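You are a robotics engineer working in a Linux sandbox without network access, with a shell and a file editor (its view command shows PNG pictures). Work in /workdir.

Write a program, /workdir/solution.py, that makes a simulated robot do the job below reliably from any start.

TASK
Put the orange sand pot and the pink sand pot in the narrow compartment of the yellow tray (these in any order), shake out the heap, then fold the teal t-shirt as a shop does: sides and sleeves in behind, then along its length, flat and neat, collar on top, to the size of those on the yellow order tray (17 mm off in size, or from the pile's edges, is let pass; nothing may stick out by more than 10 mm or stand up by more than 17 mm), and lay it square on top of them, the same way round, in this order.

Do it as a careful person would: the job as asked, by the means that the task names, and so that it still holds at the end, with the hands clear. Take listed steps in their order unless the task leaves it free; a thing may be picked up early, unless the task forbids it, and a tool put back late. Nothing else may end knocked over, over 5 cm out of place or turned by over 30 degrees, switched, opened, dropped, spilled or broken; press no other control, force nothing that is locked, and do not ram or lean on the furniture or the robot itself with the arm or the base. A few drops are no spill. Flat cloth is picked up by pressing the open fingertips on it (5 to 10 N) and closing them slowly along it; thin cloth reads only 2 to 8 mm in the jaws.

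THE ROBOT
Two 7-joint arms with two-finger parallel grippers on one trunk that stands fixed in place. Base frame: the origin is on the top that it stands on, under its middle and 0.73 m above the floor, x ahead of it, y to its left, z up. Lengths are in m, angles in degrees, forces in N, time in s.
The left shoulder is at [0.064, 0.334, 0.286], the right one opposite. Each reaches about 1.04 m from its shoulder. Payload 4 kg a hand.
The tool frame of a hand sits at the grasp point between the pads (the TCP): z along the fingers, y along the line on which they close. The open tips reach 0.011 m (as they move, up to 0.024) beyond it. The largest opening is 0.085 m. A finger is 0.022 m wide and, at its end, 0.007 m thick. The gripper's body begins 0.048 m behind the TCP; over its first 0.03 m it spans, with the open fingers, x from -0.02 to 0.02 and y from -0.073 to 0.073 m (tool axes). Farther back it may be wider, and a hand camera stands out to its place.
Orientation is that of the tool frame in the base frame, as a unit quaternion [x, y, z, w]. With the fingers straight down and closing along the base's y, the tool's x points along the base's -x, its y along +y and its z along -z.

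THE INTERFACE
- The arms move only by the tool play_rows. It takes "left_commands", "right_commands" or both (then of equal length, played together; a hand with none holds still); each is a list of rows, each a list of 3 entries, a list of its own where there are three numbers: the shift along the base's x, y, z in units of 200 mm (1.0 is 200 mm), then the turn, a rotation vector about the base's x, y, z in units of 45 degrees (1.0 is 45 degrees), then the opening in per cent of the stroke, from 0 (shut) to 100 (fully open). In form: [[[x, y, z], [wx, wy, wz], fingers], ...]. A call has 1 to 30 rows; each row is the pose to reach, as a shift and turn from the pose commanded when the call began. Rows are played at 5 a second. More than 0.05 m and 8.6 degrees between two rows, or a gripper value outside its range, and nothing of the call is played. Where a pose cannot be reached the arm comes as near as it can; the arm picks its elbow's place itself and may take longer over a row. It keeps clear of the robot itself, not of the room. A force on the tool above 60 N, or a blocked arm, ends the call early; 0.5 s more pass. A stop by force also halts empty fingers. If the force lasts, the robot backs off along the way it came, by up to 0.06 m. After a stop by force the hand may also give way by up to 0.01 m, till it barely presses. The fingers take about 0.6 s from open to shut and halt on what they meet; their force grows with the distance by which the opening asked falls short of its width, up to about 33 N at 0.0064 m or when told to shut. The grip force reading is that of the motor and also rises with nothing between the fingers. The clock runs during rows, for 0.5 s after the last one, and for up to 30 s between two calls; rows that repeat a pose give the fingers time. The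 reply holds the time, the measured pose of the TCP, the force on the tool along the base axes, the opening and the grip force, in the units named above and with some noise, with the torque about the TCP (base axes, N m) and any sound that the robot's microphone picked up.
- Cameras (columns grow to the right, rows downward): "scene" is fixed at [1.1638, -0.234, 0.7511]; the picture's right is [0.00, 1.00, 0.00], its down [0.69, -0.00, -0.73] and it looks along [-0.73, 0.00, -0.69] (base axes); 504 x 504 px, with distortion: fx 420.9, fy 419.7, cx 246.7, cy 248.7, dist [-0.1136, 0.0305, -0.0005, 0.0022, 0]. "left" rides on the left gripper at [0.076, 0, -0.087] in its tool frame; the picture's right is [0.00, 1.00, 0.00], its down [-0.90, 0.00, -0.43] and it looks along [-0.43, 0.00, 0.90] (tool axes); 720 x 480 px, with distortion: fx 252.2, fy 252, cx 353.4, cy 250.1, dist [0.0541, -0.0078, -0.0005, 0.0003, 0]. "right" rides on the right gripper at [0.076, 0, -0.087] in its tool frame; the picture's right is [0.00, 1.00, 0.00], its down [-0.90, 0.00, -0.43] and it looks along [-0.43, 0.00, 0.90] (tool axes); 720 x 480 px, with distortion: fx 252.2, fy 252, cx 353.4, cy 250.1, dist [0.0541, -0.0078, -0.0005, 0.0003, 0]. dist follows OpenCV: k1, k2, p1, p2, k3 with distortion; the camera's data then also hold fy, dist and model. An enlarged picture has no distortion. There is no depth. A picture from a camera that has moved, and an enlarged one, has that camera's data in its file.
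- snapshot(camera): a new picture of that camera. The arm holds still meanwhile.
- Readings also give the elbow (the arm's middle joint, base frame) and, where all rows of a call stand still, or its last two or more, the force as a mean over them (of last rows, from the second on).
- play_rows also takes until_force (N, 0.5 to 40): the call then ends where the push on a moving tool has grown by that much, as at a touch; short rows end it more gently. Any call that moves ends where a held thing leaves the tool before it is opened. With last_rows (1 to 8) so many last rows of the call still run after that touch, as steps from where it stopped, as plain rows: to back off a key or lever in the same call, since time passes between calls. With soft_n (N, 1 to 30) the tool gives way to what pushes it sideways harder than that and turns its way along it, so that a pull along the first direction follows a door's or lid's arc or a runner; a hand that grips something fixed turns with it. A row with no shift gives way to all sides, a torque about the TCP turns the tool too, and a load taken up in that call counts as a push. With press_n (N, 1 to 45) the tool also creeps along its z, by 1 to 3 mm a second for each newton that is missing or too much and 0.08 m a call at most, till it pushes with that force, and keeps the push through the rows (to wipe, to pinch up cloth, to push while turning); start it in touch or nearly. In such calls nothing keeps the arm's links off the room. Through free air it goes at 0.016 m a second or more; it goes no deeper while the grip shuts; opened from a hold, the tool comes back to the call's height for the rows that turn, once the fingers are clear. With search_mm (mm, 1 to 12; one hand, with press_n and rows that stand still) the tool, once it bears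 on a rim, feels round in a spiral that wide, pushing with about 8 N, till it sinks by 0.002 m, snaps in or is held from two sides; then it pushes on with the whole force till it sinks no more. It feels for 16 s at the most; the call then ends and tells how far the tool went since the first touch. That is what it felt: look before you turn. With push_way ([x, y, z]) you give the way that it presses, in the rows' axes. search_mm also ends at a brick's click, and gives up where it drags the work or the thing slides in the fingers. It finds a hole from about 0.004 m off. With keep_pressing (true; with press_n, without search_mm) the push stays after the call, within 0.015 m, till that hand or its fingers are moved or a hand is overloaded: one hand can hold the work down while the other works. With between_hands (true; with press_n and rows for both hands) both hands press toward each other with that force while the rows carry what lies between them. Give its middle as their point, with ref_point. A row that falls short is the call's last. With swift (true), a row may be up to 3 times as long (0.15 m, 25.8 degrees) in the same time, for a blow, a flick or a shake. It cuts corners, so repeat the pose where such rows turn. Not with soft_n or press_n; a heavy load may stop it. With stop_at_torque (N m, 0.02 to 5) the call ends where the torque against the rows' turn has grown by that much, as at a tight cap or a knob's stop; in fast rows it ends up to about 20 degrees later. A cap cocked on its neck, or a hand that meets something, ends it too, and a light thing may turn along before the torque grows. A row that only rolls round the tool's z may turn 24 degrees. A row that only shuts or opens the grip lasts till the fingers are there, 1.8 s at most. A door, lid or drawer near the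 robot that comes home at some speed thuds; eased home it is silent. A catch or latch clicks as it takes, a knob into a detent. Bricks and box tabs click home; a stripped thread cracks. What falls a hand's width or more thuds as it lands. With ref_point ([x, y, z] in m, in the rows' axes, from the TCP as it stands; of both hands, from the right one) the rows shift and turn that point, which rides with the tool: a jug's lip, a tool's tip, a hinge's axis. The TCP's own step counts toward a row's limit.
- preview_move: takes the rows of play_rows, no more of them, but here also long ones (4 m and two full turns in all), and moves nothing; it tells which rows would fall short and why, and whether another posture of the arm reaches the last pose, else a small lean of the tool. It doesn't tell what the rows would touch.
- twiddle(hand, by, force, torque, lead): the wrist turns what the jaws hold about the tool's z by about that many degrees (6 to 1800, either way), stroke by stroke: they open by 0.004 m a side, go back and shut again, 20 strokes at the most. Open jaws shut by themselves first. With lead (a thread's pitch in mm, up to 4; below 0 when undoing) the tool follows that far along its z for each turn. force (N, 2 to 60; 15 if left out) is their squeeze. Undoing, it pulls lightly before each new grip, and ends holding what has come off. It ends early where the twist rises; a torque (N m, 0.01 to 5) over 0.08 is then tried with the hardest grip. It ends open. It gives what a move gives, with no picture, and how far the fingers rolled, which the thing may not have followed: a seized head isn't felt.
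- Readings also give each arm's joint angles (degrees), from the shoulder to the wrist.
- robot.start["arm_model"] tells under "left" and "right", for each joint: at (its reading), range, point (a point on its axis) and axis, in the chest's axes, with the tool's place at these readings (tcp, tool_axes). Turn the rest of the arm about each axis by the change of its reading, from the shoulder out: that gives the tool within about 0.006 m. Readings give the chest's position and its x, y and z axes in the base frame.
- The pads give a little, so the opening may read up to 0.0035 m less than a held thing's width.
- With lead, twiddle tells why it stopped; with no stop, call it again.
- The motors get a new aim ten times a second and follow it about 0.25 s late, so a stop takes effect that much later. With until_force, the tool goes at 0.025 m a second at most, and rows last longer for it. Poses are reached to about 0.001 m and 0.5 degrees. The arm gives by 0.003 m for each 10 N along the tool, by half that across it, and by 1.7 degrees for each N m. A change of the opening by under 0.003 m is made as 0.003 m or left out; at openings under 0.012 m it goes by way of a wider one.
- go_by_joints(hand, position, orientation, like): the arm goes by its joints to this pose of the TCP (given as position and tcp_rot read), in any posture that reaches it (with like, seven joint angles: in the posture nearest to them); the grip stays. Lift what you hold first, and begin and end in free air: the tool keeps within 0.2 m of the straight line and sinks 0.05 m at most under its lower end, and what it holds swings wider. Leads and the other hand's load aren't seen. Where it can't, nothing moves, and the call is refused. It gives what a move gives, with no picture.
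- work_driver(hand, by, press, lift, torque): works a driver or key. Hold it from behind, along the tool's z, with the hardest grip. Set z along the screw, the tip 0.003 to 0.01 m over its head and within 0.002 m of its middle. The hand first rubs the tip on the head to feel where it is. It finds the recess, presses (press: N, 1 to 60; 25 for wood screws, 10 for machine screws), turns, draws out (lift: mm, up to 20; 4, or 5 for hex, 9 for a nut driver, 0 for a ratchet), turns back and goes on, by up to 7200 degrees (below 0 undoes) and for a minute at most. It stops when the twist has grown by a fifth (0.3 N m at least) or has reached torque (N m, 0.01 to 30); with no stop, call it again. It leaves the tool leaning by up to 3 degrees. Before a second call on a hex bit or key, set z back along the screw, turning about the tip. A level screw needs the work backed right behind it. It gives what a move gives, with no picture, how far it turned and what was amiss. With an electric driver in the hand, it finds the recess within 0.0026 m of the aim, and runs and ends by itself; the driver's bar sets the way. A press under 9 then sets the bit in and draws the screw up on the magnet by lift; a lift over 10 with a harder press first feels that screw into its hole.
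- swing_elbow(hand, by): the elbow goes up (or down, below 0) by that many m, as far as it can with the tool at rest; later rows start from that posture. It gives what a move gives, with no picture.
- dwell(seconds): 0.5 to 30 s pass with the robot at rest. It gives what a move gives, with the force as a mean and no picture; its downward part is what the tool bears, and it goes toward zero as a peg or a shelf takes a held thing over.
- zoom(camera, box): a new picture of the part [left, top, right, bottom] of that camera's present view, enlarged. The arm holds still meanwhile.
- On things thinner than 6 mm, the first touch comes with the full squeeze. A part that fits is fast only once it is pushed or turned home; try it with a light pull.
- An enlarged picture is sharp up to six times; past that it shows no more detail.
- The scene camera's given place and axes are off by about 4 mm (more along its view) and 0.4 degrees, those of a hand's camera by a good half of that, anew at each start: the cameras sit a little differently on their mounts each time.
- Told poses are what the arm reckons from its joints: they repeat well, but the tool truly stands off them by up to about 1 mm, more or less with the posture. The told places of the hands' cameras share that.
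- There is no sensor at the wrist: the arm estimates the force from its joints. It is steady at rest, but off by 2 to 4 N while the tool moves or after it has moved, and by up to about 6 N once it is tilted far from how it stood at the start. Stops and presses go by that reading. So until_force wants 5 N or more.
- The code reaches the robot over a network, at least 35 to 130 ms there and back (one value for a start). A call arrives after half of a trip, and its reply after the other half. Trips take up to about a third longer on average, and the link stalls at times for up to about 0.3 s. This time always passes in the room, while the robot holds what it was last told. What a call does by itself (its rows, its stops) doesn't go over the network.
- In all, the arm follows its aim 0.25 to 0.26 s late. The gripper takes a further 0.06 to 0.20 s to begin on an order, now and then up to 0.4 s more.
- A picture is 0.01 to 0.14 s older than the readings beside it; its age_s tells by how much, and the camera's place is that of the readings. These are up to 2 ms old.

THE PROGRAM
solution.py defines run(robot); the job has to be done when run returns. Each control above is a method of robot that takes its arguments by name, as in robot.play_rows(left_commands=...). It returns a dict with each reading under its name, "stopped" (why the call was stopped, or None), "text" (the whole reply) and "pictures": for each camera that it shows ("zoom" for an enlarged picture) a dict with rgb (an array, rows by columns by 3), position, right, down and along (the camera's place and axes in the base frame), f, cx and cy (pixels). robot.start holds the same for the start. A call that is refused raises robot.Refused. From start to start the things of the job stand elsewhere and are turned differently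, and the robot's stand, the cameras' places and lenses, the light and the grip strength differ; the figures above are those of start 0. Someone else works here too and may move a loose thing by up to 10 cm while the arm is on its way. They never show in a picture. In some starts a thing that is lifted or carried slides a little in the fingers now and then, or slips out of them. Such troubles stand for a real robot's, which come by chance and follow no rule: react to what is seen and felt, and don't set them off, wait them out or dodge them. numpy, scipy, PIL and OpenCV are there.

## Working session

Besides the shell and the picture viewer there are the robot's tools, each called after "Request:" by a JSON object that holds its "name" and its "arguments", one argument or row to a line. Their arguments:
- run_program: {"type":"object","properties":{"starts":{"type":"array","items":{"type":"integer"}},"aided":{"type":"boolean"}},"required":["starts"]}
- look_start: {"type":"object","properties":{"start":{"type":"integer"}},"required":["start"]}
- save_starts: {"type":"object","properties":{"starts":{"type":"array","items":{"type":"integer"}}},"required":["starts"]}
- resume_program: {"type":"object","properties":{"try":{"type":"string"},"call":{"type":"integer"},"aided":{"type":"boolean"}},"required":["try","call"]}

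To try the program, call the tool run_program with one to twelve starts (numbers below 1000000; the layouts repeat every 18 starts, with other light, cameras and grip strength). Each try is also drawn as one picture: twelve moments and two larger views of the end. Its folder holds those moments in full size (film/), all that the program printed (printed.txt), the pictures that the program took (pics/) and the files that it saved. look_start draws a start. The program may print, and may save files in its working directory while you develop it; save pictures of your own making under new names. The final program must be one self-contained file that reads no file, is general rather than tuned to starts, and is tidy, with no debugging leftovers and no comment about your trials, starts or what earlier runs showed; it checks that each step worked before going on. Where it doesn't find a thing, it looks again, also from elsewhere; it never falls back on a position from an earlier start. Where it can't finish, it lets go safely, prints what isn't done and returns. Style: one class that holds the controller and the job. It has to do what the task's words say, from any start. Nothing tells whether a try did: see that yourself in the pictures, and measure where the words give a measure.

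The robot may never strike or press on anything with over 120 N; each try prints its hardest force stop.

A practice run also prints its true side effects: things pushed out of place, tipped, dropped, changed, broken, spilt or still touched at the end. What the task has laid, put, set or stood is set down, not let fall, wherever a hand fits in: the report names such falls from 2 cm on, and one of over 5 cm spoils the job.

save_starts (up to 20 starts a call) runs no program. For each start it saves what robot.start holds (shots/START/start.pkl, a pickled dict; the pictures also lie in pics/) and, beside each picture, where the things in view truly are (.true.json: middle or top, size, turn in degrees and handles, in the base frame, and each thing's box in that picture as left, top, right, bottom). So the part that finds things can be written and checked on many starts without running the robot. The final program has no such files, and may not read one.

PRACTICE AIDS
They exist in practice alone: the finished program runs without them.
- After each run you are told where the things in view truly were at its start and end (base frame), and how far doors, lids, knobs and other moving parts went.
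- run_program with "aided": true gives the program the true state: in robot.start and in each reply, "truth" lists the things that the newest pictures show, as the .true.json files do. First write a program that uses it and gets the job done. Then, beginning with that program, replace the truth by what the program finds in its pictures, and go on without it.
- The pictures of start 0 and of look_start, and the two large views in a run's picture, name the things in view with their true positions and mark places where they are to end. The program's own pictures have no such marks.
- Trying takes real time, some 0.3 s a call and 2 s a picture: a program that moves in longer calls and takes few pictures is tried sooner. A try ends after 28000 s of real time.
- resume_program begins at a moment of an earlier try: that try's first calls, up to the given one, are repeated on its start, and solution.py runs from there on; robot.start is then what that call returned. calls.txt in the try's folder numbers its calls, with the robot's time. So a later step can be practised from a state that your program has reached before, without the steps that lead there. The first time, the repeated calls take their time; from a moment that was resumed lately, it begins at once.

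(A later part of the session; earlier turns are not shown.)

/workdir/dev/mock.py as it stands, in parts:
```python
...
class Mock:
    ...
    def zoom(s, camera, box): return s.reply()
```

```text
truly, at the start (base frame, m): orange sand pot middle [0.491, -0.239, 0.022], turned -24.0 degrees; narrow compartment of the yellow tray top [0.712, -0.307, 0.004], turned -4.0 degrees; pink sand pot middle [0.506, -0.142, 0.022], turned 4.0 degrees; teal t-shirt middle [0.253, -0.165, 0.032], its own corners (two of the hem, then the upper outer ends) [[0.249, -0.086, 0.001], [0.258, -0.158, 0.001], [0.155, -0.214, 0.001], [0.33, -0.11, 0.001]], the middle of its top edge [0.231, -0.249, 0.005], 20% lying open; folded teal t-shirt middle [0.726, -0.13, 0.035], turned -4.0 degrees; folded teal t-shirt middle [0.724, -0.131, 0.014], turned -5.0 degrees; batik mat middle [0.692, 0.18, 0.024], its own corners [[0.651, 0.261, 0.001], [0.789, 0.179, 0.003], [0.74, 0.238, 0.024], [0.624, 0.122, 0.001]], 22% lying open; yellow order tray middle [0.722, -0.172, 0.008], turned -4.0 degrees
truly, at the end (base frame, m): orange sand pot middle [0.741, -0.308, 0.026], turned -24.0 degrees; narrow compartment of the yellow tray top [0.712, -0.307, 0.004], turned -4.0 degrees; pink sand pot middle [0.652, -0.302, 0.026], turned 4.0 degrees; teal t-shirt middle [0.354, -0.023, 0.009], its own corners (two of the hem, then the upper outer ends) [[0.541, 0.112, 0.009], [0.54, -0.115, 0.008], [0.257, -0.16, 0.002], [0.196, 0.131, 0.015]], the middle of its top edge [0.224, -0.017, 0.002], 67% lying open
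[84.8 904s] pinched left [0.324, -0.0122, 0.029, 103.0741, 0.0369, -0.322, 0.0] gap 0.0016 gf 24.1 F [-2.1  0.2  6.5] q [51.5, 40.0, -0.8, 109.3, 0.8, 30.5, 24.1]
[84.8 904s] pinched right [0.5136, -0.2161, 0.0277, 198.8869, 0.5654, 0.094, 0.0] gap 0.0036 gf 24.0 F [ 1.2 -0.1  8.3] q [2.7, 44.4, -17.3, 102.0, 20.6, 36.2, -13.1]
[88.2 956s] hung left [0.169, 0.1184, 0.3972, 103.0741, -0.0184, 0.161, 0.0] gap 0.0016 gf 24.6 F [ 0.5 -0.1 -0.9] q [53.2, -10.2, -7.2, 98.8, -1.2, 91.5, 16.6]
[88.2 956s] hung right [0.1691, -0.1192, 0.3962, 198.8869, -0.4335, -0.1883, 0.0] gap 0.0036 gf 23.8 F [ 1.3 -0.7  0. ] q [9.0, -13.2, -38.4, 98.2, -8.4, 92.7, -28.1]
[88.2 958s] hung {'own_corners': [[0.169, 0.119, 0.374], [0.169, -0.12, 0.37], [0.194, -0.167, 0.051], [0.165, 0.144, 0.015]], 'neck': [0.209, 0.001, 0.002], 'lies_open': 0.24, 'top_z': 0.394}
[89.4 971s] stretch 0 left [0.1711, 0.1226, 0.4, 103.0741, -0.0184, 0.161, 0.0] gap 0.0016 gf 23.7 F [-0.3  0.  -1.5] q [55.8, -10.6, -4.4, 98.7, -0.7, 92.1, 16.7]
[89.4 971s] stretch 0 right [0.1698, -0.1232, 0.4, 198.8869, 0.0188, -0.1131, 0.0] gap 0.0036 gf 24.2 F [ 1.2 -0.2 -0.1] q [9.0, -14.1, -37.3, 98.0, -8.4, 93.3, -27.1]
[90.5 984s] stretch 1 left [0.1698, 0.1295, 0.3997, 103.2351, -0.0187, 0.161, 0.0] gap 0.0016 gf 23.5 F [-0.7 -1.5 -1.3] q [55.6, -11.5, -4.1, 99.4, -0.7, 92.3, 17.3]
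[90.5 984s] stretch 1 right [0.1699, -0.1293, 0.3995, 198.7552, 0.0187, -0.113, 0.0] gap 0.0036 gf 23.9 F [0.8 0.7 0.1] q [9.0, -14.9, -36.0, 98.7, -8.6, 93.5, -25.7]
[91.7 998s] stretch 2 left [0.1697, 0.1354, 0.3994, 103.0741, 0.0184, -0.161, 0.0] gap 0.0016 gf 23.7 F [-1.9 -1.3 -0.5] q [55.3, -12.6, -3.5, 100.2, -0.8, 92.1, 18.2]
[91.7 998s] stretch 2 right [0.1702, -0.1356, 0.4005, 198.7552, 0.0187, -0.113, 0.0] gap 0.0036 gf 23.4 F [ 0.5  0.2 -0.7] q [9.0, -15.6, -34.6, 99.1, -8.7, 93.9, -24.4]
[95.2 1048s] laid left [0.5406, 0.1181, 0.0304, 103.0741, 0.0713, 0.0897, 0.0] gap 0.0016 gf 23.3 F [-1.9 -0.3  0. ] q [27.5, 47.5, 6.3, 89.7, -6.6, 43.1, 58.5]
[95.2 1048s] laid right [0.5404, -0.118, 0.0304, 198.8869, -0.1695, 0.3205, 0.0] gap 0.0036 gf 24.0 F [ 1.7  0.4 -0.4] q [9.5, 50.6, -24.0, 88.6, 25.3, 46.3, -24.6]
[100.3 1084s] spread {'own_corners': [[0.541, 0.112, 0.009], [0.54, -0.115, 0.008], [0.257, -0.16, 0.002], [0.196, 0.131, 0.015]], 'neck': [0.224, -0.017, 0.002], 'lies_open': 0.67, 'top_z': 0.04}
[100.3 1085s] face up False hem 0.22700440524359874 span 0.2976088036332259 len 0.3168856260545751
[100.3 1085s] not flat

start 4: the program ran to its end; ended at 111 s after 55 calls; force stops 0; side effects: none; picture: runs/006_start4/film.png
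truly, at the start (base frame, m): orange sand pot middle [0.517, -0.236, 0.022], turned 35.0 degrees; narrow compartment of the yellow tray top [0.741, -0.287, 0.004], turned 3.0 degrees; pink sand pot middle [0.516, -0.164, 0.022], turned -3.0 degrees; teal t-shirt middle [0.235, -0.159, 0.032], its own corners (two of the hem, then the upper outer ends) [[0.239, -0.238, 0.001], [0.23, -0.166, 0.001], [0.333, -0.11, 0.001], [0.158, -0.214, 0.001]], the middle of its top edge [0.257, -0.075, 0.005], 20% lying open; batik mat middle [0.692, 0.18, 0.024], its own corners [[0.651, 0.261, 0.001], [0.789, 0.179, 0.003], [0.74, 0.238, 0.024], [0.624, 0.122, 0.001]], 22% lying open
truly, at the end (base frame, m): orange sand pot middle [0.773, -0.285, 0.026], turned 34.0 degrees; narrow compartment of the yellow tray top [0.741, -0.287, 0.004], turned 3.0 degrees; pink sand pot middle [0.682, -0.29, 0.026], turned -3.0 degrees; teal t-shirt middle [0.336, -0.166, 0.023], its own corners (two of the hem, then the upper outer ends) [[0.307, -0.147, 0.012], [0.27, -0.179, 0.002], [0.28, -0.023, 0.005], [0.513, -0.244, 0.018]], the middle of its top edge [0.312, -0.104, 0.027], 29% lying open
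.9, 49.4, -70.7]
[94.1 1107s] pinched left [0.3318, -0.1107, 0.2447, 88.7034, -1.2418, -2.3357, 0.0] gap 0.0 gf 21.6 F [ 5.  11.7  2. ] q [58.5, 30.0, 2.8, 77.7, -4.0, 71.0, 36.5]
[94.1 1107s] pinched right [0.3078, -0.229, 0.1993, 129.433, 1.638, 2.3946, 0.0] gap 0.0 gf 23.5 F [-8.6 -8.7 -0.2] q [-4.7, 2.4, -25.2, 126.9, -0.9, 48.6, -70.6]
[97.6 1114s] hung left [0.1628, 0.1119, 0.3995, 87.6485, 1.0986, 2.1668, 0.0] gap 0.0 gf 21.3 F [-1.4 -1.2 -0.5] q [62.6, -8.8, -3.4, 97.4, 1.3, 92.9, 26.4]
[97.6 1114s] hung right [0.172, -0.1148, 0.4015, 129.6893, -1.8336, -2.5568, 0.0] gap 0.0 gf 23.9 F [-0.7  1.9 -0.3] q [5.3, -9.9, -44.6, 94.9, -6.7, 95.4, -100.0]
[97.6 1115s] hung {'own_corners': [[0.307, -0.147, 0.012], [0.27, -0.179, 0.002], [0.28, -0.023, 0.005], [0.513, -0.244, 0.018]], 'neck': [0.312, -0.104, 0.027], 'lies_open': 0.29, 'top_z': 0.072}
[98.9 1118s] stretch 0 left [0.1698, 0.1236, 0.4004, 87.5691, -0.0793, 0.0827, 0.0] gap 0.0 gf 21.5 F [-1.9 -1.2 -1. ] q [64.3, -11.0, 2.0, 99.0, 0.3, 92.1, 30.1]
[98.9 1118s] stretch 0 right [0.1701, -0.1233, 0.4003, 129.6893, 0.1525, 0.055, 0.0] gap 0.0 gf 24.4 F [-0.8  1.1 -0.1] q [5.2, -15.0, -39.2, 98.1, -9.4, 93.4, -94.4]
[100.1 1120s] stretch 1 left [0.17, 0.1287, 0.4004, 87.5691, -0.0793, 0.0827, 0.0] gap 0.0 gf 21.1 F [-1.6 -1.1 -0.8] q [64.0, -11.6, 2.3, 99.5, 0.4, 92.3, 30.6]
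[100.1 1120s] stretch 1 right [0.1699, -0.129, 0.4001, 129.6893, 0.0487, 0.1037, 0.0] gap 0.0 gf 24.1 F [0.2 1.5 1.8] q [5.2, -15.7, -37.9, 98.7, -9.6, 93.7, -93.0]
[101.2 1122s] stretch 2 left [0.1704, 0.1362, 0.3992, 87.5691, -0.0069, -0.324, 0.0] gap 0.0 gf 21.6 F [-1.5 -0.6 -0.6] q [63.7, -12.8, 2.8, 100.6, 0.5, 91.9, 31.4]
[101.2 1122s] stretch 2 right [0.1697, -0.1361, 0.3991, 129.6893, 0.0487, 0.1037, 0.0] gap 0.0 gf 24.1 F [-2.1  3.6  1.1] q [5.3, -16.6, -36.3, 99.5, -9.8, 93.8, -91.5]
[105.3 1131s] laid left [0.5396, 0.1175, 0.0301, 87.5691, -0.0793, 0.0827, 0.0] gap 0.0 gf 21.5 F [-1.2 -0.4 -0.4] q [31.0, 47.8, 12.0, 89.7, -12.8, 43.9, 78.9]
[105.3 1131s] laid right [0.5399, -0.1176, 0.0315, 129.6893, -0.2012, -0.1588, 0.0] gap 0.0 gf 24.5 F [-1.6  0.5  1.4] q [7.9, 51.4, -27.5, 88.4, 29.1, 47.8, -96.9]
[110.8 1143s] spread {'own_corners': [[0.307, -0.147, 0.012], [0.27, -0.179, 0.002], [0.28, -0.023, 0.005], [0.513, -0.244, 0.018]], 'neck': [0.312, -0.104, 0.027], 'lies_open': 0.29, 'top_z': 0.072}
[110.8 1145s] face up False hem 0.0499299509312797 span 0.32140161791752075 len 0.0690090573765502
[110.8 1145s] not flat

start 5: the program ran to its end; ended at 116 s after 55 calls; force stops 0; side effects: none; picture: runs/006_start5/film.png
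truly, at the start (base frame, m): orange sand pot middle [0.506, -0.22, 0.022], turned -5.0 degrees; narrow compartment of the yellow tray top [0.727, -0.294, 0.004], turned -5.0 degrees; pink sand pot middle [0.517, -0.121, 0.022], turned -5.0 degrees; teal t-shirt middle [0.235, -0.159, 0.032], its own corners (two of the hem, then the upper outer ends) [[0.239, -0.238, 0.001], [0.23, -0.166, 0.001], [0.333, -0.11, 0.001], [0.158, -0.214, 0.001]], the middle of its top edge [0.257, -0.075, 0.005], 20% lying open
truly, at the end (base frame, m): orange sand pot middle [0.757, -0.296, 0.026], turned -11.0 degrees; narrow compartment of the yellow tray top [0.727, -0.294, 0.004], turned -5.0 degrees; pink sand pot middle [0.667, -0.289, 0.026], turned -5.0 degrees; teal t-shirt middle [0.28, 0.115, 0.013], its own corners (two of the hem, then the upper outer ends) [[0.2, -0.137, 0.007], [0.201, 0.106, 0.008], [0.456, 0.208, 0.007], [0.323, 0.106, 0.008]], the middle of its top edge [0.268, 0.187, 0.007], 37% lying open
ed left [0.3693, -0.0242, 0.0287, 121.9465, 0.2005, -0.1113, 0.0] gap 0.0048 gf 22.7 F [-0.8  1.   7.3] q [52.5, 42.9, 5.7, 101.8, -6.6, 35.5, 15.2]
[99.6 1204s] pinched right [0.5192, -0.2318, 0.0273, 201.5632, -0.0643, 0.3378, 0.0] gap 0.0024 gf 17.1 F [-0.2  2.9  7.3] q [-0.7, 45.2, -19.2, 100.9, 21.9, 37.7, -9.1]
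[102.5 1249s] hung left [0.5684, 0.1189, 0.3973, 121.8463, 1.7023, -0.9466, 0.0] gap 0.0048 gf 21.7 F [ 0.3 -0.8 -0.3] q [26.6, 33.6, 10.7, 43.6, -6.4, 101.2, 39.1]
[102.5 1249s] hung right [0.5695, -0.1186, 0.3976, 201.4506, 1.513, 0.6366, 0.0] gap 0.002 gf 15.9 F [ 0.6  2.5 -1.3] q [13.7, 36.0, -23.5, 41.5, 14.2, 102.8, -7.9]
[102.5 1251s] hung {'own_corners': [[0.563, -0.122, 0.372], [0.568, 0.107, 0.363], [0.59, 0.187, 0.082], [0.548, 0.099, 0.224]], 'neck': [0.525, 0.124, 0.242], 'lies_open': 0.17, 'top_z': 0.393}
[103.8 1271s] stretch 0 left [0.5704, 0.1228, 0.3992, 121.6904, 1.7017, -0.9493, 0.0] gap 0.0048 gf 22.1 F [ 0.3 -2.1 -1.5] q [26.1, 33.7, 10.7, 43.0, -6.5, 101.7, 39.6]
[103.8 1271s] stretch 0 right [0.5695, -0.1237, 0.4004, 201.5632, 2.209, 0.654, 0.0] gap 0.002 gf 16.6 F [1.1 0.5 0.3] q [13.0, 35.0, -23.5, 42.8, 14.2, 101.7, -7.6]
[104.9 1286s] stretch 1 left [0.5696, 0.1297, 0.4004, 121.8463, 0.9794, 0.1109, 0.0] gap 0.0048 gf 21.7 F [-0.6 -0.9  0.5] q [25.7, 34.4, 10.9, 41.6, -5.9, 103.5, 40.0]
[104.9 1286s] stretch 1 right [0.5702, -0.1289, 0.3997, 201.6758, 0.7664, 0.2634, 0.0] gap 0.002 gf 17.2 F [0.2 2.3 0.5] q [12.9, 36.3, -23.3, 40.6, 14.1, 104.1, -6.7]
[106.1 1298s] stretch 2 left [0.5705, 0.1352, 0.4004, 121.8463, 0.9457, -0.657, 0.0] gap 0.0048 gf 22.2 F [-0.3 -1.4  0.5] q [24.8, 33.8, 10.7, 42.7, -6.4, 102.7, 40.8]
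[106.1 1298s] stretch 2 right [0.5707, -0.1356, 0.4005, 201.6758, 0.8574, 0.3975, 0.0] gap 0.002 gf 16.1 F [-0.5  4.1 -0.7] q [12.0, 35.9, -23.4, 41.2, 14.0, 103.9, -6.0]
[110.1 1358s] laid left [0.2002, 0.1179, 0.0314, 122.002, -0.7024, 1.5679, 0.0] gap 0.0048 gf 21.9 F [ 2.3 -1.   5.2] q [59.2, 29.9, 3.5, 140.4, -7.5, 11.6, 9.2]
[110.1 1358s] laid right [0.2, -0.1178, 0.0299, 201.5632, -0.8258, -1.7908, 0.0] gap 0.002 gf 16.3 F [1.  0.3 0.1] q [48.8, 31.0, -10.2, 139.8, 25.6, 12.8, -61.3]
[115.5 1393s] spread {'own_corners': [[0.2, -0.137, 0.007], [0.201, 0.106, 0.008], [0.456, 0.208, 0.007], [0.323, 0.106, 0.008]], 'neck': [0.268, 0.187, 0.007], 'lies_open': 0.37, 'top_z': 0.049}
[115.5 1394s] face up False hem 0.24300411519149218 span 0.1676126486873828 len 0.2135684901852331
[115.5 1394s] not flat

start 6: the program ran to its end; ended at 192 s after 103 calls; force stops 0; side effects: none; picture: runs/006_start6/film.png
truly, at the start (base frame, m): orange sand pot middle [0.518, -0.224, 0.022], turned -27.0 degrees; narrow compartment of the yellow tray top [0.772, -0.28, 0.004], turned 0.0 degrees; pink sand pot middle [0.519, -0.147, 0.022], turned 0.0 degrees; teal t-shirt middle [0.235, -0.159, 0.032], its own corners (two of the hem, then the upper outer ends) [[0.239, -0.238, 0.001], [0.23, -0.166, 0.001], [0.333, -0.11, 0.001], [0.158, -0.214, 0.001]], the middle of its top edge [0.257, -0.075, 0.005], 20% lying open
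truly, at the end (base frame, m): orange sand pot middle [0.807, -0.28, 0.026], turned -27.0 degrees; narrow compartment of the yellow tray top [0.772, -0.28, 0.004], turned 0.0 degrees; pink sand pot middle [0.713, -0.281, 0.026], turned 0.0 degrees; teal t-shirt middle [0.785, -0.104, 0.054], its own corners (two of the hem, then the upper outer ends) [[0.683, -0.11, 0.024], [0.879, -0.129, 0.028], [0.853, -0.023, 0.049], [0.75, -0.046, 0.047]], the middle of its top edge [0.781, 0.03, 0.02], 40% lying open; folded teal t-shirt middle [0.773, -0.102, 0.035], turned 0.0 degrees; folded teal t-shirt middle [0.771, -0.103, 0.014], turned -1.0 degrees; yellow order tray middle [0.772, -0.144, 0.008], turned 0.0 degrees; batik mat middle [0.692, 0.18, 0.023], its own corners [[0.651, 0.261, 0.001], [0.79, 0.179, 0.003], [0.74, 0.237, 0.023], [0.629, 0.118, 0.001]], 22% lying open
] gap 0.004 gf 29.8 F [-2.5 -1.4 -0.2] q [62.9, 19.2, 38.2, 84.7, -11.8, 80.5, -122.0]
[173.9 1832s] carry 2 right [0.4292, -0.0767, 0.3178, 98.0269, -0.0751, -0.0865, 0.0] gap 0.0027 gf 29.8 F [ 0.5 -0.4  1. ] q [-110.5, -29.3, -117.2, 79.6, -25.8, 86.5, -90.3]
[173.9 1834s] carry 2 {'own_corners': [[0.48, -0.106, 0.144], [0.426, 0.093, 0.184], [0.415, 0.068, 0.076], [0.415, -0.01, 0.143]], 'neck': [0.366, -0.035, 0.052], 'lies_open': 0.14, 'top_z': 0.308}
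[178.5 1883s] carry 3 left [0.8228, 0.0398, 0.3196, 187.0853, 32.2415, -12.3436, 0.0] gap 0.0032 gf 29.9 F [-3.2  0.3  0.5] q [25.4, 51.2, 17.0, 34.8, -16.6, 60.8, -22.1]
[178.5 1883s] carry 3 right [0.6647, 0.0185, 0.3197, 14.9375, 12.0935, 7.6097, 0.0] gap 0.0023 gf 30.3 F [-0.4  0.3  1.1] q [-136.1, -61.7, -82.8, 31.5, -86.0, 104.4, -175.4]
[178.5 1885s] carry 3 {'own_corners': [[0.659, -0.036, 0.146], [0.861, 0.019, 0.192], [0.837, 0.003, 0.08], [0.734, 0.031, 0.143]], 'neck': [0.726, 0.069, 0.056], 'lies_open': 0.14, 'top_z': 0.313}
[179.4 1894s] carry 5 left [0.835, 0.0317, 0.2961, 183.9706, 32.9563, -12.9557, 0.0] gap 0.0032 gf 29.5 F [-3.7 -1.4  0.7] q [25.3, 53.2, 16.1, 35.5, -16.5, 57.1, -19.0]
[179.4 1894s] carry 5 right [0.6722, 0.0192, 0.306, 13.9059, 12.7698, 7.3479, 0.0] gap 0.0023 gf 29.8 F [ 3.5 -0.2 -1.9] q [-135.7, -62.9, -82.7, 32.8, -86.0, 102.7, -175.5]
[179.4 1896s] carry 5 {'own_corners': [[0.663, -0.036, 0.133], [0.864, 0.002, 0.164], [0.845, -0.006, 0.054], [0.732, 0.031, 0.123]], 'neck': [0.732, 0.068, 0.041], 'lies_open': 0.14, 'top_z': 0.299}
[181.5 1923s] carry 6 left [0.8484, -0.1973, 0.0867, 180.3824, 43.1529, -28.9161, 0.0] gap 0.0032 gf 29.8 F [-4.1  2.7 -0.6] q [36.8, 76.4, 12.6, 33.8, -23.8, 19.0, -21.3]
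[181.5 1923s] carry 6 right [0.6955, -0.197, 0.0862, 9.87, -0.0296, 0.3426, 0.0] gap 0.0023 gf 29.0 F [1.6 1.  0. ] q [-147.1, -79.4, -87.8, 51.9, -83.3, 98.5, -150.5]
[181.5 1926s] carry 6 {'own_corners': [[0.683, -0.11, 0.024], [0.878, -0.137, 0.029], [0.853, -0.023, 0.049], [0.75, -0.046, 0.047]], 'neck': [0.78, 0.033, 0.025], 'lies_open': 0.38, 'top_z': 0.084}
[183.1 1947s] released {'own_corners': [[0.683, -0.11, 0.024], [0.879, -0.129, 0.028], [0.853, -0.023, 0.049], [0.75, -0.046, 0.047]], 'neck': [0.781, 0.03, 0.02], 'lies_open': 0.39, 'top_z': 0.085}
[192.1 1965s] end {'own_corners': [[0.683, -0.11, 0.024], [0.879, -0.129, 0.028], [0.853, -0.023, 0.049], [0.75, -0.046, 0.047]], 'neck': [0.781, 0.03, 0.02], 'lies_open': 0.4, 'top_z': 0.085}
[192.1 1968s] done

start 7: the program ran to its end; ended at 100 s after 52 calls; force stops 0; side effects: none; picture: runs/006_start7/film.png
truly, at the start (base frame, m): orange sand pot middle [0.5, -0.242, 0.022], turned 15.0 degrees; narrow compartment of the yellow tray top [0.692, -0.302, 0.004], turned 2.0 degrees; pink sand pot middle [0.51, -0.123, 0.022], turned 4.0 degrees; teal t-shirt middle [0.253, -0.165, 0.032], its own corners (two of the hem, then the upper outer ends) [[0.249, -0.086, 0.001], [0.258, -0.158, 0.001], [0.155, -0.214, 0.001], [0.33, -0.11, 0.001]], the middle of its top edge [0.231, -0.249, 0.005], 20% lying open; folded teal t-shirt middle [0.685, -0.124, 0.035], turned 3.0 degrees; folded teal t-shirt middle [0.684, -0.126, 0.014], turned 2.0 degrees
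truly, at the end (base frame, m): orange sand pot middle [0.722, -0.301, 0.026], turned 14.0 degrees; narrow compartment of the yellow tray top [0.692, -0.302, 0.004], turned 2.0 degrees; pink sand pot middle [0.633, -0.305, 0.026], turned 4.0 degrees; teal t-shirt middle [0.447, -0.015, 0.009], its own corners (two of the hem, then the upper outer ends) [[0.411, 0.143, 0.017], [0.408, -0.142, 0.035], [0.404, -0.203, 0.001], [0.361, 0.191, 0.013]], the middle of its top edge [0.307, -0.048, 0.007], 55% lying open; yellow order tray middle [0.686, -0.167, 0.008], turned 2.0 degrees; folded teal t-shirt middle [0.685, -0.124, 0.035], turned 3.0 degrees
pen': 0.29, 'top_z': 0.331}
[74.2 1555s] laid left [0.5106, 0.1872, 0.0299, 137.1845, -0.2322, -0.2782, 0.0] gap 0.0028 gf 45.1 F [-0.5  2.3  0.1] q [22.0, 43.1, 7.3, 100.8, -8.9, 36.8, 33.3]
[74.2 1555s] laid right [0.5101, -0.1872, 0.0295, 202.0133, -0.2249, -0.0437, 0.0] gap 0.0016 gf 44.5 F [-1.5  0.1  0.1] q [6.6, 44.8, -16.8, 100.2, 19.3, 38.0, -12.2]
[78.9 1576s] spread {'own_corners': [[0.285, 0.16, 0.002], [0.321, -0.1, 0.002], [0.505, -0.192, 0.001], [0.509, 0.192, 0.006]], 'neck': [0.431, 0.04, 0.006], 'lies_open': 0.62, 'top_z': 0.029}
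[78.9 1577s] face up True hem 0.2624804754643667 span 0.3840533817062415 len 0.12853015210447702
[83.9 1604s] pressed left [0.2932, 0.1483, 0.0273, 218.2827, -0.0376, 0.1082, 45.0] gap 0.0384 gf 0.8 F [-0.6  0.9  4.1] q [45.6, 32.1, 10.5, 134.9, -22.5, 14.7, -53.1]
[83.9 1604s] pressed right [0.3282, -0.088, 0.0262, 153.2893, -0.3609, -0.0321, 45.0] gap 0.0388 gf 0.9 F [-1.1 -0.2  6.8] q [49.3, 35.8, 10.4, 122.7, -16.1, 23.1, -52.6]
[89.4 1683s] pinched left [0.2934, 0.148, 0.0285, 218.1745, 0.1458, -0.0708, 0.0] gap 0.0024 gf 8.6 F [0.7 0.6 7.2] q [45.7, 31.8, 10.6, 135.0, -22.5, 14.5, -53.1]
[89.4 1683s] pinched right [0.3284, -0.0871, 0.0276, 153.1779, -0.2229, 0.0531, 0.0] gap 0.0036 gf 16.8 F [-2.4 -0.6  7.6] q [49.2, 35.6, 10.4, 122.7, -16.2, 23.1, -52.6]
[92.2 1710s] hung left [0.1698, 0.1179, 0.3974, 218.1745, 0.0375, -0.1083, 0.0] gap 0.0024 gf 7.4 F [-0.5 -0.9 -2. ] q [72.1, -10.7, 7.5, 99.3, 1.4, 91.3, -102.9]
[92.2 1710s] hung right [0.1697, -0.1184, 0.3965, 153.0664, 0.0533, 0.2228, 0.0] gap 0.0036 gf 16.1 F [-0.9  0.9 -1.9] q [68.6, -10.7, 4.8, 99.5, 0.9, 91.0, -90.7]
[92.2 1712s] hung {'own_corners': [[0.14, 0.124, 0.251], [0.145, -0.148, 0.255], [0.16, -0.169, 0.199], [0.169, 0.148, 0.164]], 'neck': [0.196, -0.04, 0.111], 'lies_open': 0.2, 'top_z': 0.387}
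[95.5 1750s] laid left [0.5397, 0.1177, 0.0299, 218.1745, -0.5081, 0.0667, 0.0] gap 0.0024 gf 7.3 F [-1.2 -0.9  0.9] q [35.1, 48.7, 19.3, 89.5, -20.3, 45.8, -45.7]
[95.5 1750s] laid right [0.5396, -0.1171, 0.0303, 153.1779, -0.3026, -0.2812, 0.0] gap 0.0036 gf 16.1 F [-3.6  0.8  1.9] q [33.9, 48.3, 16.7, 89.6, -17.4, 45.1, -36.8]
[100.1 1771s] spread {'own_corners': [[0.411, 0.143, 0.017], [0.408, -0.142, 0.035], [0.404, -0.203, 0.001], [0.361, 0.191, 0.013]], 'neck': [0.307, -0.048, 0.007], 'lies_open': 0.55, 'top_z': 0.05}
[100.1 1772s] face up False hem 0.2855836129752546 span 0.39652112175771925 len 0.11361117902741788
[100.1 1772s] not flat

start 8: the program ran to its end; ended at 116 s after 52 calls; force stops 0; side effects: none; picture: runs/006_start8/film.png
truly, at the start (base frame, m): orange sand pot middle [0.523, -0.281, 0.022], turned 10.0 degrees; narrow compartment of the yellow tray top [0.753, -0.312, 0.004], turned 3.0 degrees; pink sand pot middle [0.523, -0.173, 0.022], turned 0.0 degrees; teal t-shirt middle [0.253, -0.165, 0.032], its own corners (two of the hem, then the upper outer ends) [[0.249, -0.086, 0.001], [0.258, -0.158, 0.001], [0.155, -0.214, 0.001], [0.33, -0.11, 0.001]], the middle of its top edge [0.231, -0.249, 0.005], 20% lying open; folded teal t-shirt middle [0.744, -0.134, 0.035], turned 4.0 degrees; folded teal t-shirt middle [0.742, -0.136, 0.014], turned 3.0 degrees; yellow order tray middle [0.745, -0.177, 0.008], turned 3.0 degrees; batik mat middle [0.692, 0.181, 0.024], its own corners [[0.651, 0.261, 0.001], [0.789, 0.179, 0.003], [0.74, 0.238, 0.024], [0.624, 0.122, 0.001]], 22% lying open
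truly, at the end (base frame, m): orange sand pot middle [0.784, -0.31, 0.026], turned 11.0 degrees; narrow compartment of the yellow tray top [0.753, -0.312, 0.004], turned 3.0 degrees; pink sand pot middle [0.694, -0.315, 0.026], turned -1.0 degrees; teal t-shirt middle [0.361, -0.007, 0.01], its own corners (two of the hem, then the upper outer ends) [[0.543, 0.113, 0.015], [0.541, -0.12, 0.007], [0.316, -0.161, 0.001], [0.215, 0.137, 0.013]], the middle of its top edge [0.213, -0.009, 0.005], 66% lying open
8], 'lies_open': 0.21, 'top_z': 0.325}
[81.7 1113s] laid left [0.5106, 0.1962, 0.0307, 191.7062, 0.0117, -0.114, 0.0] gap 0.0044 gf 3.1 F [0.1 0.3 2.8] q [26.0, 43.2, 14.8, 101.8, -17.0, 37.1, -13.1]
[81.7 1113s] laid right [0.5095, -0.1965, 0.0308, 162.0547, -0.0774, 0.2442, 0.0] gap 0.0044 gf 7.0 F [0.3 0.1 1.1] q [7.6, 43.7, -13.2, 101.2, 14.8, 36.7, -47.2]
[86.7 1152s] spread {'own_corners': [[0.315, 0.01, 0.019], [0.516, -0.2, 0.005], [0.239, -0.088, 0.01], [0.473, 0.227, 0.017]], 'neck': [0.319, 0.151, 0.002], 'lies_open': 0.61, 'top_z': 0.028}
[86.7 1154s] face up False hem 0.2910274901104705 span 0.3924665590849748 len 0.2642579232492377
[91.4 1181s] pressed left [0.3292, 0.0129, 0.0415, 101.0343, -0.0884, 0.0728, 30.0] gap 0.0252 gf 0.0 F [ 0.8 -0.3 -0.9] q [49.1, 37.3, -0.6, 111.7, 0.7, 31.1, 28.9]
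[91.4 1181s] pressed right [0.5113, -0.1864, 0.0277, 201.3167, 0.204, 0.155, 30.0] gap 0.0252 gf 0.1 F [-0.3 -1.1  4. ] q [4.7, 45.5, -19.9, 100.3, 23.0, 38.1, -16.0]
[103.4 1381s] pinched left [0.3308, 0.0119, 0.0277, 101.0343, 0.4994, -0.1145, 0.0] gap 0.0019 gf 28.7 F [-2.3 -0.4  6.8] q [49.4, 39.0, -0.4, 112.3, 1.1, 28.3, 28.4]
[103.4 1381s] pinched right [0.512, -0.1851, 0.0278, 201.4506, 0.4079, 0.3106, 0.0] gap 0.0052 gf 6.8 F [-1.7 -0.6  7.1] q [4.8, 45.4, -19.8, 100.5, 23.0, 37.6, -15.9]
[107.0 1425s] hung left [0.1685, 0.1188, 0.3957, 101.0343, -0.4994, 0.1145, 0.0] gap 0.0019 gf 29.0 F [ 0.4 -1.1 -1.2] q [52.1, -10.2, -7.5, 99.1, -1.8, 91.4, 19.5]
[107.0 1425s] hung right [0.1687, -0.1191, 0.3956, 201.4293, -0.4715, 0.0274, 0.0] gap 0.0044 gf 5.3 F [-0.2  0.5 -0.2] q [7.3, -13.8, -39.1, 98.5, -9.1, 92.6, -24.6]
[107.0 1427s] hung {'own_corners': [[0.169, 0.114, 0.371], [0.174, -0.125, 0.361], [0.238, -0.152, 0.056], [0.176, 0.14, 0.026]], 'neck': [0.193, 0.01, 0.002], 'lies_open': 0.18, 'top_z': 0.383}
[110.3 1469s] laid left [0.541, 0.1168, 0.0297, 101.0343, -0.0728, -0.0884, 0.0] gap 0.0019 gf 28.8 F [ 0.5 -0.6 -0.2] q [26.4, 47.7, 4.6, 89.3, -5.1, 43.2, 59.4]
[110.3 1469s] laid right [0.5407, -0.1175, 0.0308, 201.3167, -0.2252, -0.0424, 0.0] gap 0.0048 gf 5.6 F [-1.4 -0.1  1.7] q [8.9, 51.0, -25.6, 88.4, 27.3, 47.1, -23.7]
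[115.4 1496s] spread {'own_corners': [[0.543, 0.113, 0.015], [0.541, -0.12, 0.007], [0.316, -0.161, 0.001], [0.215, 0.137, 0.013]], 'neck': [0.213, -0.009, 0.005], 'lies_open': 0.66, 'top_z': 0.034}
[115.4 1497s] face up False hem 0.23314587708128146 span 0.3148793419708572 len 0.3290839558532139
[115.4 1497s] not flat

start 9: the program ran to its end; ended at 94 s after 52 calls; force stops 0; side effects: none; picture: runs/006_start9/film.png
truly, at the start (base frame, m): orange sand pot middle [0.502, -0.249, 0.022], turned -30.0 degrees; narrow compartment of the yellow tray top [0.688, -0.276, 0.004], turned -8.0 degrees; pink sand pot middle [0.516, -0.137, 0.022], turned 5.0 degrees; teal t-shirt middle [0.253, -0.165, 0.032], its own corners (two of the hem, then the upper outer ends) [[0.249, -0.086, 0.001], [0.258, -0.158, 0.001], [0.155, -0.214, 0.001], [0.33, -0.11, 0.001]], the middle of its top edge [0.231, -0.249, 0.005], 20% lying open; folded teal t-shirt middle [0.715, -0.1, 0.035], turned -8.0 degrees; batik mat middle [0.692, 0.18, 0.024], its own corners [[0.651, 0.261, 0.001], [0.789, 0.179, 0.003], [0.74, 0.238, 0.024], [0.624, 0.122, 0.001]], 22% lying open; folded teal t-shirt middle [0.713, -0.101, 0.014], turned -9.0 degrees
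truly, at the end (base frame, m): orange sand pot middle [0.717, -0.28, 0.026], turned -30.0 degrees; narrow compartment of the yellow tray top [0.688, -0.276, 0.004], turned -8.0 degrees; pink sand pot middle [0.63, -0.268, 0.026], turned 5.0 degrees; teal t-shirt middle [0.428, -0.003, 0.008], its own corners (two of the hem, then the upper outer ends) [[0.534, 0.127, 0.012], [0.444, -0.122, 0.02], [0.364, -0.183, 0.002], [0.324, 0.205, 0.002]], the middle of its top edge [0.255, -0.03, 0.003], 64% lying open
004, 0.231], 'lies_open': 0.25, 'top_z': 0.33}
[71.2 835s] laid left [0.5103, 0.2141, 0.0304, 168.0659, -0.6597, 0.2993, 0.0] gap 0.0032 gf 20.6 F [-2.4  1.7  3.3] q [22.4, 42.9, 12.4, 102.0, -13.9, 37.2, 10.0]
[71.2 835s] laid right [0.5105, -0.2149, 0.0296, 202.957, -0.2018, -0.1579, 0.0] gap 0.0019 gf 43.9 F [-0.6 -0.4 -0.5] q [5.0, 43.8, -14.1, 101.7, 16.5, 36.8, -5.9]
[75.9 870s] spread {'own_corners': [[0.285, 0.159, 0.006], [0.281, -0.101, 0.002], [0.509, -0.223, 0.011], [0.513, 0.224, 0.007]], 'neck': [0.42, 0.004, 0.009], 'lies_open': 0.65, 'top_z': 0.028}
[75.9 871s] face up True hem 0.2600615311806035 span 0.44703579275042393 len 0.13955285736952858
[81.5 915s] pressed left [0.2941, 0.1474, 0.0296, 221.1121, 0.0671, 0.1476, 45.0] gap 0.0384 gf 0.1 F [-0.5  1.4  0.5] q [45.7, 31.7, 10.4, 134.5, -20.9, 15.2, -57.7]
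[81.5 915s] pressed right [0.2919, -0.0914, 0.0266, 133.6931, 0.1054, -0.0451, 45.0] gap 0.0379 gf 0.9 F [ 0.2 -1.5  6.4] q [53.9, 34.1, 11.1, 128.3, -19.1, 19.1, -72.8]
[82.6 945s] pinched left [0.2937, 0.1477, 0.0289, 221.1121, 0.0671, 0.1476, 0.0] gap 0.0029 gf 44.0 F [-1.1  2.7  8.2] q [45.7, 31.8, 10.3, 134.7, -20.9, 15.0, -57.6]
[82.6 945s] pinched right [0.2922, -0.0913, 0.0282, 133.6931, 0.1956, 0.1657, 0.0] gap 0.0032 gf 44.1 F [ 0.5 -1.3  6.7] q [53.8, 33.8, 11.1, 128.4, -19.1, 19.1, -72.8]
[85.4 1003s] hung left [0.17, 0.1175, 0.3973, 221.1121, -0.0671, -0.1476, 0.0] gap 0.0029 gf 43.5 F [-1.   1.5 -0.6] q [70.8, -10.6, 6.6, 99.2, 1.1, 91.2, -105.4]
[85.4 1003s] hung right [0.1691, -0.1183, 0.3965, 133.6931, 0.0, 0.0, 0.0] gap 0.0032 gf 43.7 F [ 0.4 -1.  -2.1] q [73.9, -10.8, 8.8, 99.5, 1.7, 91.2, -111.5]
[85.4 1005s] hung {'own_corners': [[0.17, 0.12, 0.363], [0.135, -0.128, 0.295], [0.174, -0.155, 0.14], [0.182, 0.181, 0.12]], 'neck': [0.174, -0.033, 0.064], 'lies_open': 0.19, 'top_z': 0.387}
[88.6 1066s] laid left [0.5401, 0.117, 0.0312, 221.2194, -0.1338, -0.2952, 0.0] gap 0.0029 gf 44.3 F [-2.4  1.8  4.5] q [34.5, 48.3, 18.3, 89.8, -19.7, 45.2, -49.0]
[88.6 1066s] laid right [0.5399, -0.1171, 0.0304, 133.6931, 0.0, 0.0, 0.0] gap 0.0032 gf 43.7 F [-1.2 -0.2  1.2] q [36.2, 48.7, 20.9, 89.9, -22.0, 45.5, -52.5]
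[93.5 1109s] spread {'own_corners': [[0.534, 0.127, 0.012], [0.444, -0.122, 0.02], [0.364, -0.183, 0.002], [0.324, 0.205, 0.002]], 'neck': [0.255, -0.03, 0.003], 'lies_open': 0.64, 'top_z': 0.031}
[93.5 1110s] face up False hem 0.26488676826145924 span 0.39005640617736304 len 0.2362652111505204
[93.5 1110s] not flat

start 10: the program ran to its end; ended at 115 s after 52 calls; force stops 0; side effects: none; picture: runs/006_start10/film.png
truly, at the start (base frame, m): orange sand pot middle [0.504, -0.277, 0.022], turned 10.0 degrees; narrow compartment of the yellow tray top [0.739, -0.291, 0.004], turned 5.0 degrees; pink sand pot middle [0.515, -0.171, 0.022], turned 4.0 degrees; teal t-shirt middle [0.253, -0.165, 0.032], its own corners (two of the hem, then the upper outer ends) [[0.249, -0.086, 0.001], [0.258, -0.158, 0.001], [0.155, -0.214, 0.001], [0.33, -0.11, 0.001]], the middle of its top edge [0.231, -0.249, 0.005], 20% lying open; folded teal t-shirt middle [0.724, -0.114, 0.035], turned 5.0 degrees
truly, at the end (base frame, m): orange sand pot middle [0.77, -0.288, 0.026], turned 10.0 degrees; narrow compartment of the yellow tray top [0.739, -0.291, 0.004], turned 5.0 degrees; pink sand pot middle [0.679, -0.297, 0.026], turned -2.0 degrees; teal t-shirt middle [0.34, -0.005, 0.009], its own corners (two of the hem, then the upper outer ends) [[0.531, 0.136, 0.02], [0.531, -0.121, 0.005], [0.223, -0.182, 0.037], [0.222, 0.164, 0.008]], the middle of its top edge [0.28, -0.036, 0.002], 71% lying open
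'lies_open': 0.28, 'top_z': 0.324}
[86.2 1183s] laid left [0.5095, 0.172, 0.03, 167.2564, -0.0127, -0.1139, 0.0] gap 0.0024 gf 7.9 F [-1.1  0.8  0.7] q [25.7, 43.4, 10.0, 100.3, -11.6, 37.2, 3.8]
[86.2 1183s] laid right [0.5094, -0.1732, 0.0295, 200.3944, -0.0925, -0.1331, 0.0] gap 0.0024 gf 39.9 F [ 0.  -0.7  1.9] q [8.1, 45.1, -17.2, 99.5, 19.8, 38.5, -15.8]
[91.2 1218s] spread {'own_corners': [[0.324, 0.25, 0.004], [0.235, 0.012, 0.007], [0.511, -0.169, 0.008], [0.389, 0.184, 0.011]], 'neck': [0.443, -0.017, 0.002], 'lies_open': 0.56, 'top_z': 0.035}
[91.2 1219s] face up True hem 0.25411414757939 span 0.37349966532782863 len 0.2205453468110357
[97.8 1253s] pressed left [0.3294, 0.2373, 0.0285, 204.8215, 0.1611, -0.1991, 30.0] gap 0.0252 gf 0.0 F [-0.1  1.   1.5] q [25.9, 31.3, 9.7, 137.0, -23.3, 12.9, -19.7]
[97.8 1253s] pressed right [0.2495, 0.015, 0.0289, 101.4454, -0.0162, 0.1613, 30.0] gap 0.0252 gf 0.0 F [1.2 0.8 0.5] q [69.4, 37.5, 11.9, 117.0, -16.5, 26.9, -123.8]
[103.4 1330s] pinched left [0.33, 0.2375, 0.0277, 204.7097, 0.4093, -0.2622, 0.0] gap 0.0018 gf 39.9 F [0.4 0.3 7. ] q [25.4, 31.4, 9.1, 137.2, -23.5, 12.3, -19.3]
[103.4 1330s] pinched right [0.2502, 0.0159, 0.0266, 101.4454, 0.0402, 0.4112, 0.0] gap 0.0021 gf 15.9 F [0.6 0.9 6.3] q [69.3, 37.7, 11.7, 117.1, -16.7, 26.3, -123.5]
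[106.5 1368s] hung left [0.1695, 0.1175, 0.3973, 204.9581, -0.4725, 0.0128, 0.0] gap 0.0018 gf 40.2 F [1.  0.6 0.8] q [60.1, -10.1, -1.4, 98.9, -0.6, 91.5, -86.5]
[106.5 1368s] hung right [0.1689, -0.1182, 0.3963, 101.4454, 0.0323, -0.3225, 0.0] gap 0.0021 gf 15.3 F [0.1 0.5 0.6] q [83.0, -11.2, 15.5, 99.6, 3.1, 91.4, -146.4]
[106.5 1371s] hung {'own_corners': [[0.163, 0.123, 0.37], [0.163, -0.118, 0.368], [0.145, -0.185, 0.043], [0.153, 0.161, 0.026]], 'neck': [0.232, -0.031, 0.002], 'lies_open': 0.24, 'top_z': 0.381}
[110.1 1411s] laid left [0.5403, 0.118, 0.0313, 204.8215, -0.273, 0.1745, 0.0] gap 0.0018 gf 39.2 F [-1.  -0.6  1.3] q [30.3, 47.8, 11.0, 89.4, -11.5, 44.3, -39.4]
[110.1 1411s] laid right [0.5404, -0.1183, 0.0302, 101.4454, -0.1451, -0.1774, 0.0] gap 0.0021 gf 16.0 F [-0.6 -0.7  0. ] q [38.3, 49.4, 24.7, 89.8, -25.7, 46.8, -81.9]
[115.0 1435s] spread {'own_corners': [[0.531, 0.136, 0.02], [0.531, -0.121, 0.005], [0.223, -0.182, 0.037], [0.222, 0.164, 0.008]], 'neck': [0.28, -0.036, 0.002], 'lies_open': 0.71, 'top_z': 0.044}
[115.0 1437s] face up False hem 0.2574373710244882 span 0.34721463102812933 len 0.2547493866528436
[115.0 1437s] not flat

start 11: the program ran to its end; ended at 113 s after 52 calls; force stops 0; side effects: none; picture: runs/006_start11/film.png
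truly, at the start (base frame, m): orange sand pot middle [0.512, -0.262, 0.022], turned 16.0 degrees; narrow compartment of the yellow tray top [0.709, -0.304, 0.004], turned -6.0 degrees; pink sand pot middle [0.516, -0.125, 0.022], turned 26.0 degrees; teal t-shirt middle [0.235, -0.159, 0.032], its own corners (two of the hem, then the upper outer ends) [[0.239, -0.238, 0.001], [0.23, -0.166, 0.001], [0.333, -0.11, 0.001], [0.158, -0.214, 0.001]], the middle of its top edge [0.257, -0.075, 0.005], 20% lying open; folded teal t-shirt middle [0.729, -0.127, 0.035], turned -6.0 degrees; batik mat middle [0.692, 0.18, 0.024], its own corners [[0.651, 0.261, 0.001], [0.789, 0.179, 0.003], [0.74, 0.238, 0.024], [0.624, 0.122, 0.001]], 22% lying open
truly, at the end (base frame, m): orange sand pot middle [0.739, -0.307, 0.026], turned 17.0 degrees; narrow compartment of the yellow tray top [0.709, -0.304, 0.004], turned -6.0 degrees; pink sand pot middle [0.498, -0.062, 0.022], turned 21.0 degrees; teal t-shirt middle [0.287, 0.102, 0.012], its own corners (two of the hem, then the upper outer ends) [[0.189, -0.132, 0.007], [0.201, 0.114, 0.005], [0.487, 0.195, 0.001], [0.312, 0.093, 0.001]], the middle of its top edge [0.296, 0.183, 0.002], 39% lying open
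073], 'lies_open': 0.2, 'top_z': 0.302}
[83.7 1157s] laid left [0.5096, 0.2275, 0.0307, 192.6298, 0.1265, -0.1013, 0.0] gap 0.0027 gf 37.7 F [-0.6  1.9  1.2] q [28.8, 43.6, 24.5, 104.0, -27.7, 38.2, -0.7]
[83.7 1157s] laid right [0.5102, -0.227, 0.03, 185.8449, -0.3315, -0.2463, 0.0] gap 0.0032 gf 38.0 F [-0.2  0.   3.1] q [5.4, 43.2, -11.4, 102.2, 13.4, 36.3, -18.8]
[88.6 1193s] spread {'own_corners': [[0.504, -0.251, 0.002], [0.326, -0.035, 0.004], [0.512, 0.227, 0.023], [0.197, -0.079, 0.011]], 'neck': [0.319, 0.15, 0.002], 'lies_open': 0.64, 'top_z': 0.036}
[88.6 1194s] face up True hem 0.2798999821364767 span 0.43932334333609 len 0.3083326126117703
[93.8 1221s] pressed left [0.3394, -0.0302, 0.0268, 114.6534, 0.282, 0.2274, 45.0] gap 0.038 gf 0.2 F [-1.4  1.   3.2] q [58.2, 42.1, 8.8, 104.5, -10.0, 34.1, 22.0]
[93.8 1221s] pressed right [0.4998, -0.2377, 0.026, 200.6199, 0.0717, 0.246, 45.0] gap 0.0384 gf 0.8 F [ 0.7 -1.   5.4] q [2.3, 42.7, -13.8, 105.5, 16.7, 33.5, -5.9]
[100.9 1339s] pinched left [0.3402, -0.0312, 0.0278, 115.0664, 0.3866, -0.246, 0.0] gap 0.0048 gf 25.4 F [1.4 0.8 7.2] q [57.9, 41.9, 8.7, 104.7, -10.2, 33.7, 21.9]
[100.9 1339s] pinched right [0.4997, -0.236, 0.0275, 200.9788, 0.0292, 0.4717, 0.0] gap 0.0027 gf 17.5 F [0.2 0.7 6.4] q [2.1, 42.7, -14.1, 105.3, 16.5, 33.8, -5.5]
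[104.2 1386s] hung left [0.569, 0.1189, 0.3965, 114.9082, 1.2474, -0.3883, 0.0] gap 0.0048 gf 25.3 F [ 0.8  0.1 -0.9] q [28.1, 34.4, 14.6, 42.5, -8.4, 102.5, 47.0]
[104.2 1386s] hung right [0.5693, -0.119, 0.3961, 200.7533, 1.517, 0.6275, 0.0] gap 0.0027 gf 17.2 F [ 0.1 -0.1 -0.1] q [15.6, 35.4, -18.1, 42.0, 10.9, 102.2, -7.1]
[104.2 1388s] hung {'own_corners': [[0.568, -0.12, 0.371], [0.57, 0.114, 0.369], [0.547, 0.176, 0.055], [0.534, 0.088, 0.242]], 'neck': [0.491, 0.149, 0.238], 'lies_open': 0.17, 'top_z': 0.389}
[107.5 1434s] laid left [0.1999, 0.1173, 0.0307, 115.1631, -0.5727, 1.4498, 0.0] gap 0.0048 gf 24.7 F [ 1.6 -0.3  3.2] q [61.2, 30.0, 5.7, 140.6, -12.8, 11.4, 21.4]
[107.5 1434s] laid right [0.1999, -0.1177, 0.0305, 200.7326, -0.5716, -1.9676, 0.0] gap 0.0027 gf 17.2 F [ 2.5 -0.4  2.8] q [51.4, 30.6, -7.4, 139.9, 20.5, 12.4, -57.2]
[113.2 1467s] spread {'own_corners': [[0.189, -0.132, 0.007], [0.201, 0.114, 0.005], [0.487, 0.195, 0.001], [0.312, 0.093, 0.001]], 'neck': [0.296, 0.183, 0.002], 'lies_open': 0.39, 'top_z': 0.051}
[113.2 1468s] face up False hem 0.24630062931304092 span 0.2025561650505854 len 0.2169539121564762
[113.2 1468s] not flat
```

```bash
cd /workdir/dev; ls ../runs/006_start6/pics/*.png | xargs -n1 basename | tr '\n' ' '; python3 - <<'EOF'
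import glob,cv2,numpy as np
rows=[]
for i in range(12):
    fs=sorted(glob.glob(f'../runs/006_start{i}/pics/*zoom.png'))[1:5]
    r=[cv2.resize(cv2.imread(f),(390,260),interpolation=cv2.INTER_AREA) for f in fs]
    cv2.putText(r[0],str(i),(5,25),0,0.9,(0,0,255),2)
    rows.append(np.hstack(r))
cv2.imwrite('../tmp/a.png',np.vstack(rows[:6])); cv2.imwrite('../tmp/b.png',np.vstack(rows[6:]))
EOF
```

```text
000_left.png 000_right.png 000_scene.png 016_right.png 017_zoom.png 018_scene.png 027_right.png 028_zoom.png 037_left.png 038_zoom.png 045_scene.png 046_left.png 051_left.png 052_zoom.png 059_scene.png 060_left.png 065_left.png 066_zoom.png 073_left.png 074_right.png 078_left.png 079_zoom.png 085_left.png 086_right.png 090_left.png 091_zoom.png 098_left.png 099_right.png 102_left.png 103_zoom.png 109_scene.png 110_left.png 111_right.png 113_scene.png 115_scene.png 117_scene.png 119_scene.png 122_right.png 123_zoom.png 124_scene.png 125_zoom.png 
```

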